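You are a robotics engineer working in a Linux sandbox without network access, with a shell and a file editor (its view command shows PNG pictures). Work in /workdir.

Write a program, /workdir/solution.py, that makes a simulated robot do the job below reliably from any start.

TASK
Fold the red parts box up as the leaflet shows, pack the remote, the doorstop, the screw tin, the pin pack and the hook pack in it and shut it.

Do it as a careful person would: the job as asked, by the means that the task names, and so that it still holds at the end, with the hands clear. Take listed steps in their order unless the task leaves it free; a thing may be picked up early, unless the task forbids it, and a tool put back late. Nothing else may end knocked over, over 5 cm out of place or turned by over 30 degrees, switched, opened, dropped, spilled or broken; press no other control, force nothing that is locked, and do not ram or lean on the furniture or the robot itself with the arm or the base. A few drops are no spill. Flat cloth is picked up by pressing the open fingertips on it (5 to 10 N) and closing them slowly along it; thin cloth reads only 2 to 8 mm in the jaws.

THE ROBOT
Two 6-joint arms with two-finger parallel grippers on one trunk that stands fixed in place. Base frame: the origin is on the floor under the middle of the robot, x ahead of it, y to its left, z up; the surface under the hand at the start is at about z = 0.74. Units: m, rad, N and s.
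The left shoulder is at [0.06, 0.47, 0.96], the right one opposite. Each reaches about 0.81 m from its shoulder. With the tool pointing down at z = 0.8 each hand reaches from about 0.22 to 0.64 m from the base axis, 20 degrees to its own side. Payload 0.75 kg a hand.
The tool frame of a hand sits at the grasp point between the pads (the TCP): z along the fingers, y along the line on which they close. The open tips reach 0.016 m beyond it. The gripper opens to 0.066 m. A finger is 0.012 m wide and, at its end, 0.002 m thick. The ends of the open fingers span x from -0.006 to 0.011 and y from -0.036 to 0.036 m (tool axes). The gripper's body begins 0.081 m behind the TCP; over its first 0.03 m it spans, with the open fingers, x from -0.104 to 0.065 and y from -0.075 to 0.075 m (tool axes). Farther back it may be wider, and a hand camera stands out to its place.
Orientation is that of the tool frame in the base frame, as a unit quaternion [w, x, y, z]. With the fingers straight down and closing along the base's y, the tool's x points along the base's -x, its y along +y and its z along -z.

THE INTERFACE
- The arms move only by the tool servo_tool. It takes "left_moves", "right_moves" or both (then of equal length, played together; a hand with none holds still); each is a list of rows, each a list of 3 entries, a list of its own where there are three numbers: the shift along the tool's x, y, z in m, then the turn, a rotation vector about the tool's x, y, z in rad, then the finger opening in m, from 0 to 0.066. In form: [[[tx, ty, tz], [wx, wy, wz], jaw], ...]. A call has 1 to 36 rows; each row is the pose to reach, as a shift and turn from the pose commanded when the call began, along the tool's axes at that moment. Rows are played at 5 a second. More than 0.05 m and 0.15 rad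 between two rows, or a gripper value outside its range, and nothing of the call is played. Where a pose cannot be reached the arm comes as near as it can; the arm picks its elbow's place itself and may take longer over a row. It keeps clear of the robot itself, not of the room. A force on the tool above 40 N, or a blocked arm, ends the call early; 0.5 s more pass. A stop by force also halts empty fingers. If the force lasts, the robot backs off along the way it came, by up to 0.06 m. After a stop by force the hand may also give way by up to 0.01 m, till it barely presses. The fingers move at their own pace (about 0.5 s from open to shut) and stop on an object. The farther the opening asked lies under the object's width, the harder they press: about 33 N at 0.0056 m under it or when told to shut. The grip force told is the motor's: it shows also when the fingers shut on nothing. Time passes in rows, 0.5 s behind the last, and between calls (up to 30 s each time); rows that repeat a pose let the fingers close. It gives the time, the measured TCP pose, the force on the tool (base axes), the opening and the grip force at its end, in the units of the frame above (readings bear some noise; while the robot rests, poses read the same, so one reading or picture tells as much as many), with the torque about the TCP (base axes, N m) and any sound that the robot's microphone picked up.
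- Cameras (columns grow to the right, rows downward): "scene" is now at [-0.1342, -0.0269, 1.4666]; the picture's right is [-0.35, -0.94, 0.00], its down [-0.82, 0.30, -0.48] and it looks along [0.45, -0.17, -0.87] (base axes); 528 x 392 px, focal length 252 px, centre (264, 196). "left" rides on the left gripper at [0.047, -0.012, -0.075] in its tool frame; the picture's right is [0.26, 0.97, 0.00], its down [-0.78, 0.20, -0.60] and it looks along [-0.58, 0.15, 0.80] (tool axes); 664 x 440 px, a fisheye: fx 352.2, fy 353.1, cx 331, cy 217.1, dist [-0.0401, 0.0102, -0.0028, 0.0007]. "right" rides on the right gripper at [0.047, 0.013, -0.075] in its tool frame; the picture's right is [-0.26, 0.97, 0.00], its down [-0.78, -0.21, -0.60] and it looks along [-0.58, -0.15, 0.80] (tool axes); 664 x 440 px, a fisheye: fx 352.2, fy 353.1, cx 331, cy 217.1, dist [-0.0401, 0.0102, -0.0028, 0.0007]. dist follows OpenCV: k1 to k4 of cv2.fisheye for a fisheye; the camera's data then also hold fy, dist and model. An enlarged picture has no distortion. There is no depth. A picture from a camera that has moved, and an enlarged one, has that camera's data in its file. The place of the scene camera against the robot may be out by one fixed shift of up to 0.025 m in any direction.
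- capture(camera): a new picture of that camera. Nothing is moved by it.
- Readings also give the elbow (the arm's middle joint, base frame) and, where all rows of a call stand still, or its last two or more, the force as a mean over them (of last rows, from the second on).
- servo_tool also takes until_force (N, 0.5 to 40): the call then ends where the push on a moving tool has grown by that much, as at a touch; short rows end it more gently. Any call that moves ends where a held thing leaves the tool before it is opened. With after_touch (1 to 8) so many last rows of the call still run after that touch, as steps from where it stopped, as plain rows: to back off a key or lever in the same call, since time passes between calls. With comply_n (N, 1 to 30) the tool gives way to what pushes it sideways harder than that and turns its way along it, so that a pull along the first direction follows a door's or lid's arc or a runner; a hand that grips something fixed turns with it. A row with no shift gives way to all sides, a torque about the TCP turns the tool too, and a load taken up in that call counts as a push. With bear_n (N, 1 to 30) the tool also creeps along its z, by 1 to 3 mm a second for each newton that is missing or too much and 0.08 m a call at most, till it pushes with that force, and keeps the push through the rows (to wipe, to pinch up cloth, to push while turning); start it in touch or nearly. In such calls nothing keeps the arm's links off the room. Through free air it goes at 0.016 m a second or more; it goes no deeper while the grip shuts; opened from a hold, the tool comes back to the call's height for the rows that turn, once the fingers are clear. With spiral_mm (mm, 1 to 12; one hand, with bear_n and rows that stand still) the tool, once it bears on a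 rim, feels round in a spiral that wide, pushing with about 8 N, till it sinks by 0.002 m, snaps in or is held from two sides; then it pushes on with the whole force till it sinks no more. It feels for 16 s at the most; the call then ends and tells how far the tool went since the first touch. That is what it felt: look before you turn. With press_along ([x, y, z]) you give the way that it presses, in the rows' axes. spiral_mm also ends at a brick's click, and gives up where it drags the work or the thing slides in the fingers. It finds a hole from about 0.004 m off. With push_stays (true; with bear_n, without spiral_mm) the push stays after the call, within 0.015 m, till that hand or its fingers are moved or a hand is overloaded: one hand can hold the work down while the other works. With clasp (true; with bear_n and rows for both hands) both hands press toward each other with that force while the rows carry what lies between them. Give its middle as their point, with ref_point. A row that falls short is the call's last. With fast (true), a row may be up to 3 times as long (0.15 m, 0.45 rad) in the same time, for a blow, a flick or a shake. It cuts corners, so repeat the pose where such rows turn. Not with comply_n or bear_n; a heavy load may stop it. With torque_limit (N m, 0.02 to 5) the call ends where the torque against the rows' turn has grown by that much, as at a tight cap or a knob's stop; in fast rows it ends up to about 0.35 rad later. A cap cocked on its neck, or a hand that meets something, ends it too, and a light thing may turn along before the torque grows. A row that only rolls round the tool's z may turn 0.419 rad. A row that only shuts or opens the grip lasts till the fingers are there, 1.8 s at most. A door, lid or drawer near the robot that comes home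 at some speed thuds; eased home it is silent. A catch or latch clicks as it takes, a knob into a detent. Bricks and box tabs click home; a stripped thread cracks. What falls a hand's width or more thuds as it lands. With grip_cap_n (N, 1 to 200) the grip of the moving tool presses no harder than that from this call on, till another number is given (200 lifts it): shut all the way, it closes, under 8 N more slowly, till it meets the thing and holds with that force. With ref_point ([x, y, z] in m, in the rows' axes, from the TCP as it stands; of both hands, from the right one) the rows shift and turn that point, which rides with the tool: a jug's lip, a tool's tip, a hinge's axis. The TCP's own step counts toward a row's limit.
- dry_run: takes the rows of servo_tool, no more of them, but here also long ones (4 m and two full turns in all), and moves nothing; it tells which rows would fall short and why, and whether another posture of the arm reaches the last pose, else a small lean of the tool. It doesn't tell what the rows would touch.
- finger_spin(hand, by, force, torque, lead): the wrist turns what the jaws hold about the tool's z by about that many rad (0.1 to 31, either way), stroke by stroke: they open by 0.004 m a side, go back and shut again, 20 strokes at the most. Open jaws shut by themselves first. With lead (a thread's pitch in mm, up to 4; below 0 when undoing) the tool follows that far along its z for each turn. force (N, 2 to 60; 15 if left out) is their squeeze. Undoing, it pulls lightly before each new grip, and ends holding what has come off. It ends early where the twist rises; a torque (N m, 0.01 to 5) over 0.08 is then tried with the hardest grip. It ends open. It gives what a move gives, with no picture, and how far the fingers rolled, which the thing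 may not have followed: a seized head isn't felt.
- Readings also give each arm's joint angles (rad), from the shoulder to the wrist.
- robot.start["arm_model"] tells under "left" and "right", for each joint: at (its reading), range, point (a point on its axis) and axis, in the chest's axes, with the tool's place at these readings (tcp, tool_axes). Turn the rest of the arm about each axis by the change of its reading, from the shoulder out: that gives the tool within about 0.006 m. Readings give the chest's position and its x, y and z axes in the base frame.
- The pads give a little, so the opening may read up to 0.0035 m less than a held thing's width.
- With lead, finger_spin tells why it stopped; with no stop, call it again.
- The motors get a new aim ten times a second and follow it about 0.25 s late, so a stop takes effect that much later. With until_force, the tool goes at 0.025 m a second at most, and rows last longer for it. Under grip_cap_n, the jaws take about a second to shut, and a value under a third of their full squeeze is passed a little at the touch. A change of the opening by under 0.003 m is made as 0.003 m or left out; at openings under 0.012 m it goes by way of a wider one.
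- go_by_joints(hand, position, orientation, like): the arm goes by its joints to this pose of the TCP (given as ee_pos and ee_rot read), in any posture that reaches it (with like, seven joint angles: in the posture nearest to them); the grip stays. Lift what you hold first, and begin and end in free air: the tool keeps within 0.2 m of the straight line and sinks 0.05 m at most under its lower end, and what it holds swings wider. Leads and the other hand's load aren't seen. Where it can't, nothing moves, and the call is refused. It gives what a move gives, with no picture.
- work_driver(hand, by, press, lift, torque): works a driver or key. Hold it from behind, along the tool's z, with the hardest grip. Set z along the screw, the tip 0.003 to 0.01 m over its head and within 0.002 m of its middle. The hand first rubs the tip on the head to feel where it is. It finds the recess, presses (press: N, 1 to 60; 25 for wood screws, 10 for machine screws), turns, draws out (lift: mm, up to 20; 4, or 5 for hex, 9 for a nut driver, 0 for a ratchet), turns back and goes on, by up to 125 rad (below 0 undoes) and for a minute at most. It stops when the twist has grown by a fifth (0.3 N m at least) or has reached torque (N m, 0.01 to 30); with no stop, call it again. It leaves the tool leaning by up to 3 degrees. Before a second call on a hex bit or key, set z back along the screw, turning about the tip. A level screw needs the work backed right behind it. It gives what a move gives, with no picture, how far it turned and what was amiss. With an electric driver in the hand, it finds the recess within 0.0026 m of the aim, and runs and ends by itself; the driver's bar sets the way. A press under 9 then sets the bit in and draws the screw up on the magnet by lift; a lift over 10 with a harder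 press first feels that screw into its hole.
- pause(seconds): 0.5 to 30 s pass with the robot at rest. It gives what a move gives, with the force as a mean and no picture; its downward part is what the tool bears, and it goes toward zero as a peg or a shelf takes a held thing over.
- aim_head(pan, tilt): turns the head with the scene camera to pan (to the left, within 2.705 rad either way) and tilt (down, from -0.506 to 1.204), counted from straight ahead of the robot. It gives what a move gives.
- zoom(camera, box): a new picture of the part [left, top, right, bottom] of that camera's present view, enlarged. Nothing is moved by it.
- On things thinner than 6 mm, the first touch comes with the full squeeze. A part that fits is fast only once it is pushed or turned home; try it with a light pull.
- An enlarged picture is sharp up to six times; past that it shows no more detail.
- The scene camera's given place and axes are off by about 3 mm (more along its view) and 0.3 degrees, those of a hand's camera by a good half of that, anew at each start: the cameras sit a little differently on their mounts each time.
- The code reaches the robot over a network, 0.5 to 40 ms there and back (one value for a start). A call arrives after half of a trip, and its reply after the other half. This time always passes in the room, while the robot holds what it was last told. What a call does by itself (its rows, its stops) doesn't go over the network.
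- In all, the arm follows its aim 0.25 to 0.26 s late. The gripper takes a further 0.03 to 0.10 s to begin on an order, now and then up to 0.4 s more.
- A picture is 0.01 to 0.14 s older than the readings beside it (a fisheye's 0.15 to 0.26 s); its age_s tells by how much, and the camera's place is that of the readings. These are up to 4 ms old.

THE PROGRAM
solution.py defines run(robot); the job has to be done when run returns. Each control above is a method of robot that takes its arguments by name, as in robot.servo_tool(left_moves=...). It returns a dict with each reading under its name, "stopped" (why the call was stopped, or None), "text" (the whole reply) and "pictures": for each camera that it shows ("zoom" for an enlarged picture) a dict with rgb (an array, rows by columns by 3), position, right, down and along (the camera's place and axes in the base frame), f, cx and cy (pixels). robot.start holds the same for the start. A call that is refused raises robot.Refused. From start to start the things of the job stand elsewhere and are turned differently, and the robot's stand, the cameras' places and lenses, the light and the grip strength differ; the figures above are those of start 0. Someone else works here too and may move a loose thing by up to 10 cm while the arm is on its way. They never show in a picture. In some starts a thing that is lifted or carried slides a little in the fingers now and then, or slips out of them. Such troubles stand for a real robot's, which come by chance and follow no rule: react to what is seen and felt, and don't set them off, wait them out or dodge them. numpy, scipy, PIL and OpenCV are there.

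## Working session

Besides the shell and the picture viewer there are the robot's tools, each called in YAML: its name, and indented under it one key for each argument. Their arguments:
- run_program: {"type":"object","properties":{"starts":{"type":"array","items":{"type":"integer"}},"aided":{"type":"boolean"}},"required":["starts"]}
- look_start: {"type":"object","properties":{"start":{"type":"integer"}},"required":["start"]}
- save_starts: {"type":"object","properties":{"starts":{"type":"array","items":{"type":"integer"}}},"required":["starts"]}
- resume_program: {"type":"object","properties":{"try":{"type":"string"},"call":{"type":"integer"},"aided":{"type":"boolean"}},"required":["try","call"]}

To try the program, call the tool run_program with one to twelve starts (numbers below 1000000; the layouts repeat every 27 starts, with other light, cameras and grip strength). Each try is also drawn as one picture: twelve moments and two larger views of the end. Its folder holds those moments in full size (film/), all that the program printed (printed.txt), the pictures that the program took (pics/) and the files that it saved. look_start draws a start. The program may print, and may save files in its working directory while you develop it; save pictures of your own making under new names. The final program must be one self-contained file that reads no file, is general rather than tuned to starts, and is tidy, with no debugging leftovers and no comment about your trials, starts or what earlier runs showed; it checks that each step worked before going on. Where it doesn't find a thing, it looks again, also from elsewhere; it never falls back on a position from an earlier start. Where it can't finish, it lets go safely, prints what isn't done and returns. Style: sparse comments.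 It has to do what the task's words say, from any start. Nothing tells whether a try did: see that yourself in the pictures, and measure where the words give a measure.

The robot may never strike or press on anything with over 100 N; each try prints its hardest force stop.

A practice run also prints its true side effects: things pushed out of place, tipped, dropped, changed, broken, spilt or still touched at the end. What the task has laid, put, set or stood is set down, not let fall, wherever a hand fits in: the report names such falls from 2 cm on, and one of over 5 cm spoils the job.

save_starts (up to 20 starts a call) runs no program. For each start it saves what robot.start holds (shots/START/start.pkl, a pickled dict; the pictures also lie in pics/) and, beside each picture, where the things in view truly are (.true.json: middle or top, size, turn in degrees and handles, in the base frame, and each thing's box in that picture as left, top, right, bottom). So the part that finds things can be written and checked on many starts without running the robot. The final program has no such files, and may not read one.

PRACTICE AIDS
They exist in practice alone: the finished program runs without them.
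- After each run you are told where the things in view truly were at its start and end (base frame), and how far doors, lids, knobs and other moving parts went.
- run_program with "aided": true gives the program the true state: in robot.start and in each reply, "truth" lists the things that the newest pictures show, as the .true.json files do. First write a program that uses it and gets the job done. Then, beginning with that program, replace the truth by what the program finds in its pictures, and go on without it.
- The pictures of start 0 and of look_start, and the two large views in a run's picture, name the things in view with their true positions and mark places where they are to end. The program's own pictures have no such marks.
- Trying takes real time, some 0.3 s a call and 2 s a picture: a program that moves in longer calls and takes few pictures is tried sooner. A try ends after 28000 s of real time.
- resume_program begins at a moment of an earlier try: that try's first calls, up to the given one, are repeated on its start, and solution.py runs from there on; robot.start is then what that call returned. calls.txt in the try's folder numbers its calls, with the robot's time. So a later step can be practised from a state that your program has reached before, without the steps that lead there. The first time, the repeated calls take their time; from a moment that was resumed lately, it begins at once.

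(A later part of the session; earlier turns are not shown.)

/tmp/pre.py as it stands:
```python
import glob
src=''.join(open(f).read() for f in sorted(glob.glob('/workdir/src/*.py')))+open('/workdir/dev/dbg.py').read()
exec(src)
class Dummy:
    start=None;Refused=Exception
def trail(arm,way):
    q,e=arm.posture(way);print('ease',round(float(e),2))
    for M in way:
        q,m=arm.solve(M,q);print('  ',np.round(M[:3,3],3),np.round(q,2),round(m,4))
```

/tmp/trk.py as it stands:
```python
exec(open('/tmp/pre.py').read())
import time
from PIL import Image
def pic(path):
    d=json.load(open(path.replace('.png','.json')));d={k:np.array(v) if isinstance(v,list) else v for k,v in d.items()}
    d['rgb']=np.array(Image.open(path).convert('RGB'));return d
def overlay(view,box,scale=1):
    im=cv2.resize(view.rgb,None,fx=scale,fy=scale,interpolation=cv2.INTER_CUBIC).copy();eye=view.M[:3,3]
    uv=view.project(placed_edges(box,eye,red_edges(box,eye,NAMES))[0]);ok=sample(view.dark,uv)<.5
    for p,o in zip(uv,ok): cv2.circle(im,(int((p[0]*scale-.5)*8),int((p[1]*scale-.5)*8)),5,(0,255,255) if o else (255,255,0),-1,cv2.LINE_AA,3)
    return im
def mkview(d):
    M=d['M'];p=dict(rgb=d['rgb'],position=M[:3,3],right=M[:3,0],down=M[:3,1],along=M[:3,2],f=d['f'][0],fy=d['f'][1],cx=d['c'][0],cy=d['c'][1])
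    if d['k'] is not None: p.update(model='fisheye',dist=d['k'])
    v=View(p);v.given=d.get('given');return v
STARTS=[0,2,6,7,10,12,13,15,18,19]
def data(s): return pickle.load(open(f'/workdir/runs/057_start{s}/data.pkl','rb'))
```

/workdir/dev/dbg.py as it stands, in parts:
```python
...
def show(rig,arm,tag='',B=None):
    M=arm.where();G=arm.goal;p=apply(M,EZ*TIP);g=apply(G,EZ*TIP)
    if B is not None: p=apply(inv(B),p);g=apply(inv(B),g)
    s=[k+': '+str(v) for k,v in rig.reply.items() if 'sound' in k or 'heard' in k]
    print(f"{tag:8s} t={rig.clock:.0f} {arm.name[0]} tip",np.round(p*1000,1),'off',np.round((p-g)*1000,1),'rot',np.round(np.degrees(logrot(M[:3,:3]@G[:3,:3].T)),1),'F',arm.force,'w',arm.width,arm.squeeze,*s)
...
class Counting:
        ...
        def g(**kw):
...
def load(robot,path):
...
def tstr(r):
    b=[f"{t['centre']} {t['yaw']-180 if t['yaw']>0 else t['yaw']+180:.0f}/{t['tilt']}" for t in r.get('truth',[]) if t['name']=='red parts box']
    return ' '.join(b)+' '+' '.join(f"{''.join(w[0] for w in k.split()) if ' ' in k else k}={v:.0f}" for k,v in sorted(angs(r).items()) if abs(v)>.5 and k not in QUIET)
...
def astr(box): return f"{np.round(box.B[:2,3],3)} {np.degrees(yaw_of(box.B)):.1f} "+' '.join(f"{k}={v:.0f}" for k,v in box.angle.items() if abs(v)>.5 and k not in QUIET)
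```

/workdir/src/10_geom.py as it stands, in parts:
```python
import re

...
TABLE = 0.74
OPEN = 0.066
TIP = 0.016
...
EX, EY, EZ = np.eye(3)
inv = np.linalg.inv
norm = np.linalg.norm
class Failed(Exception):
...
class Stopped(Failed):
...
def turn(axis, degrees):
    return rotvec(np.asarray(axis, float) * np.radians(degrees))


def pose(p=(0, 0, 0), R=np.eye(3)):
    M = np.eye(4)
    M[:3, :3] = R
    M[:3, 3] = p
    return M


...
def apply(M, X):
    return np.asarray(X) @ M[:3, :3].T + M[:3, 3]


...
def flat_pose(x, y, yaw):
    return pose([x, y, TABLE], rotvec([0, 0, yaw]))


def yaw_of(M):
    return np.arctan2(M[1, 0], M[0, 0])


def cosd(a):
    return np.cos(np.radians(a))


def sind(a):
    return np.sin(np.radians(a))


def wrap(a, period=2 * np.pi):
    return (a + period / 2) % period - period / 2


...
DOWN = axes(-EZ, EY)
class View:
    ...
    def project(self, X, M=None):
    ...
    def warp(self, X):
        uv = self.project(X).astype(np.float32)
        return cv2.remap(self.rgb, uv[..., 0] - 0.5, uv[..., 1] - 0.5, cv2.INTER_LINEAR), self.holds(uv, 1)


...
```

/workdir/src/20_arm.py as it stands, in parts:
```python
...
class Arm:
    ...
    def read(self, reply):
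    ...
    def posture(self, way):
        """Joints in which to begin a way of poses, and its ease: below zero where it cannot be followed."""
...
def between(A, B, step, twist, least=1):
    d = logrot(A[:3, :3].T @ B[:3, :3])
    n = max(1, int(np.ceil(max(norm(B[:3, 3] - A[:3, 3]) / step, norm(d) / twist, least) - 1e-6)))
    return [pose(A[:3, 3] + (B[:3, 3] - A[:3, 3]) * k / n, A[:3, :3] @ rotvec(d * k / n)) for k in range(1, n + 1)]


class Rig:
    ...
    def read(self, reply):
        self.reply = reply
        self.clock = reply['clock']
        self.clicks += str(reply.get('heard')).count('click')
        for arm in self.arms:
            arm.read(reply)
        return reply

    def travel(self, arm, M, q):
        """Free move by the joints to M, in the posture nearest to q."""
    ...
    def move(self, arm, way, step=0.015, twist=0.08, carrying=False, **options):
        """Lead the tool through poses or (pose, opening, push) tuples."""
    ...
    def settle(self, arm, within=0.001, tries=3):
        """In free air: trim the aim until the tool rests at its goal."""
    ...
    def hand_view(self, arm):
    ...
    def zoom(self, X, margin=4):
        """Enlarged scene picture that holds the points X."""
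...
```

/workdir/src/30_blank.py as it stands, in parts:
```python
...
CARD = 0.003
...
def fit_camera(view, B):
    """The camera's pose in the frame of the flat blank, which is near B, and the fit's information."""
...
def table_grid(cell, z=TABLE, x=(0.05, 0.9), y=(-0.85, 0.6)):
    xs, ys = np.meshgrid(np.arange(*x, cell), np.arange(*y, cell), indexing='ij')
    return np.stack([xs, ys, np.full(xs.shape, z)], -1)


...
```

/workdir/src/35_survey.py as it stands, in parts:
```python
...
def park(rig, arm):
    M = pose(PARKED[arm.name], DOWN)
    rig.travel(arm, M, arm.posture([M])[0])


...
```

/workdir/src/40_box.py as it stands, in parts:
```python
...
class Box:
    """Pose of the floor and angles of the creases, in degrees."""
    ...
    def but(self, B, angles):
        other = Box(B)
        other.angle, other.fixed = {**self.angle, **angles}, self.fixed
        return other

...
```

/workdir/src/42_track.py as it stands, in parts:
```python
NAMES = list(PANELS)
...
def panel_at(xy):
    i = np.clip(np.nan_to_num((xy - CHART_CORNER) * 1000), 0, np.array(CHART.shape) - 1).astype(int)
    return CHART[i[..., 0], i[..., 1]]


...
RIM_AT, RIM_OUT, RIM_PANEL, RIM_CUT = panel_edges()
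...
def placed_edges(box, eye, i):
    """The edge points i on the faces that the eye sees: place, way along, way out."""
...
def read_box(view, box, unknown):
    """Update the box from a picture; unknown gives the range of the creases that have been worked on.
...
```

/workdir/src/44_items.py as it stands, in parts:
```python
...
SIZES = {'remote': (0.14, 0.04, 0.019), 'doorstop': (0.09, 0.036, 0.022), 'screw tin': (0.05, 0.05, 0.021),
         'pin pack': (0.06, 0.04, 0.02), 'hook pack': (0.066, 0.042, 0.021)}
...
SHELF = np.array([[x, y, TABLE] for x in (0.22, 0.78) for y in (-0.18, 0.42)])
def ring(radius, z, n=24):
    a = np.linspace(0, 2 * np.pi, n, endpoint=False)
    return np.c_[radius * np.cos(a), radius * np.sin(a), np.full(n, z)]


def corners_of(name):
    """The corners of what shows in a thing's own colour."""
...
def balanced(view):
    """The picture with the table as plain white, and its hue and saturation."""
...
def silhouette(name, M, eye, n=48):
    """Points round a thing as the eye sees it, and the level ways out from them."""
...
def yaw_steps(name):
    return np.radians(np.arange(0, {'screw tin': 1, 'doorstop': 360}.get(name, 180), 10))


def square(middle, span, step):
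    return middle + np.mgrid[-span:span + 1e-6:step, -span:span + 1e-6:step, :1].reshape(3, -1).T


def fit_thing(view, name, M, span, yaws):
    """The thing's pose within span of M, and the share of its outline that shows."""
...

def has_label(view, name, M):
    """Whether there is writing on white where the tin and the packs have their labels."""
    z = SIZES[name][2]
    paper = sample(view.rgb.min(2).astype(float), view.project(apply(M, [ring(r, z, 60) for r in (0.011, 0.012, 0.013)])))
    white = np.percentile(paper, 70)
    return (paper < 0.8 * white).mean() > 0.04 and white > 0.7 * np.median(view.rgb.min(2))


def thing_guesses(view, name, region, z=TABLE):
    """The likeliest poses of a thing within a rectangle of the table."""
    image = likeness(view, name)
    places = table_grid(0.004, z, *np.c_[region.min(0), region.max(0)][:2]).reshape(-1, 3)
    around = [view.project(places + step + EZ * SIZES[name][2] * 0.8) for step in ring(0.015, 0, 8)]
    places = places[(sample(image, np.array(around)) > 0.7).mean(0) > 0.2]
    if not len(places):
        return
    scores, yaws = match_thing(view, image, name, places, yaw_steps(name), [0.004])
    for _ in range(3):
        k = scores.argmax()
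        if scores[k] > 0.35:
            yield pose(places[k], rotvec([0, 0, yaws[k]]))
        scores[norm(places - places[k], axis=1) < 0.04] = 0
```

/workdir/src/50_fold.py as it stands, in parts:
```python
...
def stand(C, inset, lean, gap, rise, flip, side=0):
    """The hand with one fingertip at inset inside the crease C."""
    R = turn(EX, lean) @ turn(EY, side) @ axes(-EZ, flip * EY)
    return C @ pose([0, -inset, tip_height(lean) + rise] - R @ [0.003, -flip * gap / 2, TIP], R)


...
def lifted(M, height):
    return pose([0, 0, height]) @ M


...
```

```bash
cd /workdir && python3 - <<'E'
s=open('src/44_items.py').read()
a=s.index("def has_label");b=s.index("def thing_guesses")
s=s[:a]+s[b:]
s+='''

def on_card(box, p):
    return panel_at(apply(inv(box.B), p)[:2]) != 255


def find_thing(rig, box, name, views, last=None):
    """The pose of a thing, if a close look confirms it where it was last or where one of the views suggests."""
    def guesses():
        yield from [last] if last is not None else []
        for view, region in views:
            yield from sorted(thing_guesses(view, name, region), key=lambda M: -fit_thing(view, name, M, 0.003, [yaw_of(M)])[1])

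    best = (CLEAR_ENOUGH[name], None)
    for guess in guesses():
        guess = pose([*guess[:2, 3], TABLE + CARD * on_card(box, guess[:3, 3])], guess[:3, :3])
        view = rig.zoom(apply(guess, corners_of(name)), 8)
        M, score = fit_thing(view, name, guess, 0.009, yaw_steps(name))
        best = max(best, (score, M), key=lambda o: o[0])
        if score > 0.87:
            break
    print('   found', name, round(best[0], 2), None if best[1] is None else (np.round(best[1][:3, 3], 3), round(np.degrees(yaw_of(best[1])))))
    return best[1]
'''
s=s.replace("SHELF =","CLEAR_ENOUGH = {'remote': 0.75, 'doorstop': 0.62, 'screw tin': 0.8, 'pin pack': 0.5, 'hook pack': 0.58}\nSHELF =")
open('src/44_items.py','w').write(s)
E
cat > src/65_pack.py <<'E'


SLOTS = {'remote': (0.056, -0.004), 'doorstop': (0, 0.022), 'screw tin': (0, -0.053), 'pin pack': (-0.055, 0.034),
         'hook pack': (-0.055, -0.04)}
CELL, MAP_CORNER = 0.004, np.array([0.1, -0.7])
MAP = table_grid(CELL, x=(MAP_CORNER[0], 0.9), y=(MAP_CORNER[1], 0.6))
PINCH = np.array([0.004, 0, TIP - 0.004])


def cells(X):
    i = np.clip(np.round((X[..., :2] - MAP_CORNER) / CELL).astype(int), 0, np.array(MAP.shape[:2]) - 1)
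    return i[..., 0], i[..., 1]


def disc(radius):
    n = int(round(radius / CELL))
    return (np.hypot(*np.mgrid[-n:n + 1, -n:n + 1]) < n + 0.3).astype(np.uint8)


def solid(name, z=1):
    """Points that fill a thing's footprint, at its top or bottom."""
    length, width, height = SIZES[name]
    X = np.mgrid[-length / 2:length / 2:36j, -width / 2:width / 2:16j, :1].reshape(3, -1).T + EZ * height * z
    return X[norm(X[:, :2], axis=1) < width / 2 + 0.001] if name == 'screw tin' else X


def heights_of(X):
    heights = np.zeros(MAP.shape[:2], np.float32)
    np.maximum.at(heights, cells(X), X[:, 2] - TABLE)
    return heights


def strangers(view, things):
    """How high everything else on the table may stand, from what hides the table in the picture."""
    rgb, hue, saturation = balanced(view)
    light = rgb.max(2)
    other = ((saturation > 0.13) | (light < 0.55) | (light > 1.2 * cv2.blur(light, (61, 61)))).astype(np.uint8)
    other = cv2.morphologyEx(other, cv2.MORPH_CLOSE, np.ones((7, 7), np.uint8))
    other[ndimage.binary_dilation(ndimage.binary_opening(view.tint > 0.3, iterations=2) & ((hue < 13) | (hue > 330)), iterations=5)] = 0
    for name, M in things.items():
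        X, out = silhouette(name, M, view.M[:3, 3])
        cv2.fillConvexPoly(other, cv2.convexHull(view.project(np.r_[X + 0.008 * out, apply(M, solid(name, 0) * 1.2)]).astype(np.int32)), 0)
    levels = []
    for z in np.arange(0, 0.2, 0.01):
        uv = (view.project(MAP + EZ * z) - 0.5).astype(np.float32)
        levels.append(cv2.remap(other, uv[..., 0], uv[..., 1], cv2.INTER_NEAREST))
    tall = 0.01 * np.cumprod([cv2.erode(level, disc(0.016)) for level in levels], axis=0).sum(0).astype(np.float32)
    low = cv2.morphologyEx(levels[0] & levels[1], cv2.MORPH_OPEN, disc(0.008))
    return np.maximum(cv2.dilate(tall, disc(0.02)), 0.03 * low)


def hand_points(jaw):
    fingers = [[0.004 + x * (0.005 + 0.33 * min(back, 0.05)), side * (jaw / 2 + 0.001 + y * (0.002 + 0.3 * back)), TIP - back]
               for back in np.arange(0, 0.1, 0.006) for x in (-1, 0, 1) for y in (0, 1) for side in (-1, 1)]
    parts = [np.mgrid[-0.04:0.04:7j, -0.08:0.08:13j, -0.11:-0.08:2j], np.mgrid[-0.11:0.07:15j, -0.03:0.03:5j, -0.12:-0.075:3j],
             np.mgrid[-0.05:0.05:5j, -0.05:0.05:5j, -0.24:-0.12:5j]]
    return np.concatenate([fingers] + [part.reshape(3, -1).T for part in parts])


class Clutter:
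    """Heights on the table of what must not be touched, and of the things that may be nudged."""

    def __init__(self, others, box, things, but):
        frames = box.frames()
        card = np.concatenate([apply(frames[name], RIM_AT[RIM_PANEL == k]) for k, name in enumerate(NAMES)])
        self.firm = np.maximum(others, cv2.morphologyEx(heights_of(card[card[:, 2] > TABLE + 0.01]), cv2.MORPH_CLOSE, disc(CELL)))
        rest = [apply(M, solid(name)) for name, M in things.items() if name != but]
        self.loose = heights_of(np.concatenate(rest + [np.zeros((0, 3))]))

    def hits(self, X):
        i, z = cells(X), X[..., 2] - TABLE
        return 4 * (self.firm[i] > np.maximum(z, 0)).sum() + (self.loose[i] > np.maximum(z, 0)).sum() + 4 * (z < -0.002).sum()


def within_reach(arm, M):
    """A quick test by the wrist's distance from the shoulder."""
    upper, fore, hand = (norm(b - a) for a, b in zip(arm.points[[1, 2, 4]], [*arm.points[[2, 4]], arm.home[:3, 3]]))
    return norm(M[:3, 3] - hand * M[:3, 2] - arm.points[1]) < upper + fore


def grasps(arm, name, T, clutter, tilts, slopes=(0,), skews=(0,)):
    """(cost, pose, opening) of the ways to take the thing at T, cheapest first."""
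    width, found = SIZES[name][1], []
    middle = apply(T, [0.012 * (name == 'doorstop'), 0, 0])
    spins, skews = (range(0, 360, 15), (0,)) if name == 'screw tin' else ((0, 180), skews)
    for spin, tilt, slope, twist in itertools.product(spins, tilts, slopes, skews):
        R = T[:3, :3] @ turn(EZ, spin + twist) @ turn(EX, slope) @ turn(EY, -tilt) @ DOWN
        height = 0.008 + 0.002 * abs(sind(tilt)) + width / 2 * abs(sind(slope)) - 0.002 * (slope != 0)
        M = pose(middle + EZ * height - R @ PINCH, R)
        if within_reach(arm, M):
            least = width / cosd(twist) + 0.01 * abs(sind(twist)) + SIZES[name][2] * abs(sind(slope))
            cost, jaw = min((0.3 * clutter.hits(apply(M, hand_points(jaw))) + 0.01 / max(jaw - least, 0.001), jaw)
                            for jaw in np.minimum(least + np.array([0.024, 0.016, 0.01]), OPEN))
            found.append((cost + (tilt / 30) ** 2 + (slope / 9) ** 2 + (twist / 15) ** 2, M, jaw))
    return sorted(found, key=lambda grasp: grasp[0])


def hover_over(M):
    return lifted(M @ pose([0, 0, -0.03]), 0.025)


def carry_way(name, T, G, goal, clutter):
    """The hand's lowest clear way from the grasp G on the thing at T to where the thing lies at goal."""
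    end = goal @ inv(T) @ G
    X = np.r_[hand_points(SIZES[name][1]), apply(inv(G) @ T, solid(name, 0)[::7] * 1.2)]
    X = apply(G, X)
    for height in np.arange(0.015, 0.16, 0.01):
        line = between(lifted(G, height), lifted(end, height), 0.015, 0.15)
        if not any(clutter.hits(apply(M @ inv(G), X) - EZ * 0.012) for M in line):
            break
    return [G, lifted(G, height), lifted(end, height), end]


def feasible(arm, way):
    q, ease = arm.posture([lifted(hover_over(way[0]), 0.09), hover_over(way[0])] + way + [lifted(way[-1], 0.09)])
    return q if ease > 0.03 else None


def into_box(arm, box, name, T, clutter):
    """A plan for one hand to carry the thing to its place in the box."""
    slot, width = box.B @ pose([*SLOTS[name], CARD]), SIZES[name][1]
    for cost, G, jaw in grasps(arm, name, T, clutter, (0, 10, 18, -10))[:16]:
        for spin in sorted((90, -90), key=lambda spin: -G[:3, 1] @ slot[:3, :3] @ turn(EZ, spin) @ EY):
            twist = yaw_of(G @ pose(R=DOWN)) - yaw_of(T) if name == 'screw tin' else 0
            goal = slot @ pose(R=turn(EZ, spin - np.degrees(twist)))
            end = apply(goal @ inv(T) @ G, hand_points(width))
            if cost < 4 and not (clutter.firm[cells(end)] > np.maximum(end[:, 2] - TABLE, 0.01) + 0.006).any():
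                way = carry_way(name, T, G, goal, clutter)
                q = feasible(arm, way)
                if q is not None:
                    return arm, q, jaw, way, goal


def to_relay(arm, other, name, T, clutter, limit):
    """A plan for one hand to set the thing down where the other one reaches it."""
    options = [g for g in grasps(arm, name, T, clutter, (0, 10, 18, 26, 32, 38, -10), (0, 8, 15, -8, -15), (0, 12, 24, -12, -24))
               if g[0] < limit]
    spots = sorted(square(np.array([0.35, 0.01, TABLE]), 0.1, 0.02), key=lambda p: norm(p[:2] - [0.33, 0]))
    room = np.r_[solid(name, 0)[::5] * [1, 1.9, 1], solid(name, 0)[::5] * [1 + 0.03 / SIZES[name][0], 1, 1]]
    for cost, G, jaw in [g for g in options if feasible(arm, [g[1]]) is not None][:4]:
        swing = np.arctan2(*(spots[0] - arm.points[0])[1::-1]) - np.arctan2(*(T[:3, 3] - arm.points[0])[1::-1])
        for p, more in itertools.product(spots, (0, 25, -25, 50, -50, 90, -90)):
            goal = pose(p, turn(EZ, np.degrees(swing) + more) @ T[:3, :3])
            end = goal @ inv(T) @ G
            if (p[0] > 0.29 and norm((p - other.points[0])[:2]) < 0.575 and within_reach(arm, end)
                    and not clutter.hits(np.r_[apply(goal, room), apply(end, hand_points(jaw))])):
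                way = carry_way(name, T, G, goal, clutter)
                q = feasible(arm, way)
                if q is not None:
                    print('   relay cost', round(cost, 1), 'jaw', jaw)
                    return arm, q, jaw, way, goal


def fetch(rig, name, T, plan, trust):
    """Take the thing at T and set it down as planned. False if it is not there or is lost on the way."""
    arm, q, jaw, (G, up, over, end), _ = plan
    hover = hover_over(G)
    rig.travel(arm, lifted(hover, 0.09), q)
    rig.move(arm, [(hover, OPEN), hover, hover], grip_cap_n=200)
    seen, score = fit_thing(rig.hand_view(arm), name, T, 0.015, yaw_of(T) + np.radians([-6, -3, 0, 3, 6]))
    print('   hand sees', name, round(score, 2), np.round((seen - T)[:3, 3] * 1000, 1), np.degrees(wrap(yaw_of(seen) - yaw_of(T))).round(1), 'z', np.round(G[:3, 2], 2))
    if score < 0.55 and not trust:
        rig.move(arm, [lifted(hover, 0.09)], step=0.025)
        return False
    if score > 0.55:
        G, up = (pose(seen[:3, 3] - T[:3, 3]) @ M for M in (G, up))
    try:
        rig.move(arm, [(lifted(G, 0.025), jaw)] * 2)
        rig.settle(arm, 0.0015, 2)
        rig.move(arm, [G, G], step=0.008)
        rig.settle(arm, 0.002, 1)
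        show(rig, arm, 'down')
        rig.move(arm, [(G, 0)] * 8, grip_cap_n=9)
        show(rig, arm, 'grip')
        held = arm.width
        if not 0.012 < held < jaw - 0.003:
            raise Stopped('nothing is held')
        rig.move(arm, [up], step=0.008, carrying=True)
        rig.move(arm, [over, lifted(end, 0.028)], carrying=True)
        rig.settle(arm, 0.0015, 2)
        rig.move(arm, [lifted(end, -0.001)] * 3, step=0.007, carrying=True)
        show(rig, arm, 'set');truth_of(rig, name)
        rig.move(arm, [(arm.goal, min(held + 0.009, OPEN))] * 5, grip_cap_n=200)
        done = True
    except Stopped:
        rig.move(arm, [(arm.goal, min(max(arm.width, SIZES[name][1]) + 0.008, OPEN))] * 4, grip_cap_n=200)
        done = False
    rig.move(arm, [lifted(arm.goal, 0.03)], step=0.01)
    rig.move(arm, [lifted(arm.goal, 0.06)], step=0.025)
    return done


def is_packed(box, name, M):
    X = apply(inv(box.B) @ M, solid(name))
    return abs(X[:, 0]).max() < 0.092 and -0.092 < X[:, 1].min() and X[:, 1].max() < 0.076


def pack(rig, box):
    things, missed = {}, {}
    for _ in range(24):
        for arm in rig.arms:
            park(rig, arm)
        locate(rig, box)
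        shelf, inside = rig.zoom(SHELF), apply(box.B, [[x, y, 0] for x in (-0.16, 0.16) for y in (-0.2, 0.12)])
        views = [(rig.zoom(inside), inside), (shelf, SHELF)]
        things = {name: find_thing(rig, box, name, views, things.get(name)) for name in SIZES}
        things = {name: M for name, M in things.items() if M is not None}
        others = strangers(shelf, things)
        todo = [name for name, M in things.items() if not is_packed(box, name, M)]
        if not todo:
            return [name for name in SIZES if name not in things]
        for limit, name in itertools.product((5, 12), todo):
            T, clutter = things[name], Clutter(others, box, things, name)
            plan = into_box(rig.right, box, name, T, clutter) or to_relay(rig.left, rig.right, name, T, clutter, limit)
            if plan:
                break
        else:
            raise Failed('no way to take ' + ', '.join(todo))
        print('PLAN', name, plan[0].name)
        if fetch(rig, name, T, plan, name in missed and norm(missed[name] - T[:3, 3]) < 0.004):
            things[name] = plan[-1]
        else:
            missed[name] = T[:3, 3]
E
cat >> src/42_track.py <<'E'


def locate(rig, box, unknown={}):
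    """Look where the box is now, and how the creases in unknown stand."""
    for margin in (0.03, 0.14):
        states = [box] + [box.but(box.B, {name: a}) for name, (least, most) in unknown.items()
                          for a in np.linspace(least, most, 4)]
        X = np.concatenate([placed_edges(state, box.B[:3, 3], np.arange(0, len(RIM_AT), 9))[0] for state in states])
        view = rig.zoom(np.concatenate([X + step for step in ring(margin, 0, 4)]))
        found = box.but(box.B, {})
        share = read_box(view, found, unknown)
        print('   locate', round(share, 2), astr(found), '| T', tstr(rig.last))
        if share > 0.7:
            box.B, box.angle = found.B, found.angle
            return
    raise Failed('the box is not to be seen')
E
sed -i 's/^import re$/import itertools\nimport re/' src/10_geom.py
cat >> dev/dbg.py <<'E'
def truth_of(rig,name):
    for t in rig.reply.get('truth',[]):
        if t['name']==name: print('   TRUE',name,t['centre'],t['yaw'],t['tilt'])
E
cat > /tmp/t3.py <<'E'
exec(open('/tmp/trk.py').read())
import sys
rig,x=load(Dummy,'/workdir/runs/053_start4/ck_locked.pkl');L,R=rig.arms
ALL=pickle.load(open('/workdir/dev/all_truth.pkl','rb'))
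box=Box(flat_pose(.39,-.2,0));box.angle.update({f'{a} {b} ear':88 for a in('near','far') for b in('front','back')},near=89,far=89,front=90,top=80,inner=100,flap=60);box.angle['near wing']=box.angle['far wing']=88
ims=[]
for s in map(int,sys.argv[1:]):
    T=ALL[s];things={n:flat_pose(*T[n]['centre'][:2],np.radians(T[n]['yaw']+(0 if n=='doorstop' else 90))) for n in SIZES if n in T}
    others=np.zeros(MAP.shape[:2],np.float32)
    if s in STARTS:
        d=data(s);whole=mkview(d['whole']);t=T['red parts box'];B=flat_pose(*t['centre'][:2],np.radians(t['yaw']-180))
        area=mkview(d['area']);area.M=B@fit_camera(whole,d['B'])[0]@inv(whole.given)@area.M
        others=strangers(area,things)
        im=cv2.applyColorMap(np.clip(others*1700,0,255).astype(np.uint8),cv2.COLORMAP_JET);w=area.warp(MAP)[0][...,::-1]
        ims.append(cv2.resize(np.vstack([w[20:190,120:300][::-1,::-1],im[20:190,120:300][::-1,::-1]]),None,fx=2,fy=2,interpolation=cv2.INTER_NEAREST))
    log=[];t0=time.time()
    for _ in range(12):
        todo=[n for n,M in things.items() if not is_packed(box,n,M)]
        if not todo: break
        for limit,name in itertools.product((5,12),todo):
            Tm,cl=things[name],Clutter(others,box,things,name)
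            plan=into_box(R,box,name,Tm,cl) or to_relay(L,R,name,Tm,cl,limit)
            if plan: break
        else: log.append('FAIL '+str(todo));break
        G=plan[3][0];things[name]=plan[-1]
        log.append(f"{name[:4]}:{plan[0].name[0]} t{np.degrees(np.arccos(-G[2,2])):.0f} s{np.degrees(np.arcsin(G[2,1])):.0f} h{(plan[3][1]-G)[2,3]*1000:.0f}")
    print(s,f'{time.time()-t0:.0f}s',' | '.join(log))
if ims: cv2.imwrite('/tmp/m.png',np.vstack([np.hstack((ims+[ims[0]*0]*5)[k:k+5]) for k in range(0,len(ims),5)]))
E
python3 /tmp/t3.py 0 2 6 7 10 12 13 15 18 19 | grep -v relay
```

```text
0 7s remo:r t0 s0 h75 | door:l t0 s0 h15 | door:r t0 s0 h75 | scre:l t26 s0 h35 | scre:r t0 s0 h75 | hook:l t8 s8 h15 | hook:r t0 s0 h75 | FAIL ['pin pack']
2 14s remo:l t0 s0 h35 | remo:r t0 s0 h75 | door:r t10 s0 h75 | scre:l t0 s0 h15 | scre:r t0 s0 h75 | pin :l t26 s0 h15 | pin :r t0 s0 h75 | hook:l t13 s8 h15 | hook:r t0 s0 h75
6 9s remo:r t10 s0 h75 | door:l t0 s0 h15 | door:r t0 s0 h75 | scre:l t26 s0 h15 | scre:r t0 s0 h75 | pin :l t10 s0 h35 | pin :r t0 s0 h75 | hook:l t0 s0 h15 | hook:r t0 s0 h75
7 13s remo:l t20 s8 h35 | remo:r t0 s0 h75 | door:l t0 s0 h15 | door:r t0 s0 h75 | scre:l t10 s0 h35 | scre:r t0 s0 h75 | pin :l t0 s0 h15 | pin :r t0 s0 h75 | hook:l t0 s0 h15 | hook:r t0 s0 h75
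10 6s remo:l t10 s0 h25 | remo:r t0 s0 h75 | door:l t10 s0 h35 | door:r t0 s0 h75 | scre:r t18 s0 h75 | pin :l t10 s0 h15 | pin :r t0 s0 h75 | hook:l t10 s0 h15 | hook:r t0 s0 h75
12 4s remo:l t15 s-15 h15 | remo:r t0 s0 h75 | door:l t0 s0 h15 | door:r t0 s0 h75 | scre:r t18 s0 h75 | pin :l t18 s0 h15 | pin :r t0 s0 h75 | FAIL ['hook pack']
13 15s remo:r t18 s0 h75 | door:l t0 s0 h15 | door:r t0 s0 h75 | scre:l t0 s0 h15 | scre:r t0 s0 h75 | pin :l t15 s15 h35 | pin :r t0 s0 h75 | hook:l t0 s0 h15 | hook:r t0 s0 h75
15 5s remo:r t10 s0 h75 | door:l t38 s0 h35 | door:r t0 s0 h75 | scre:l t26 s0 h35 | scre:r t0 s0 h75 | pin :l t0 s0 h15 | pin :r t0 s0 h75 | hook:l t18 s0 h15 | hook:r t0 s0 h75
18 18s remo:l t0 s0 h15 | remo:r t0 s0 h75 | door:l t0 s0 h15 | door:r t0 s0 h75 | scre:l t0 s0 h15 | scre:r t0 s0 h75 | pin :l t10 s0 h35 | pin :r t0 s0 h75 | hook:l t10 s0 h15 | hook:r t0 s0 h75
19 26s door:l t10 s0 h35 | door:r t0 s0 h75 | scre:l t18 s0 h35 | scre:r t0 s0 h75 | pin :r t0 s0 h75 | remo:l t0 s0 h15 | remo:r t0 s0 h75 | hook:l t18 s0 h15 | hook:r t0 s0 h75
```

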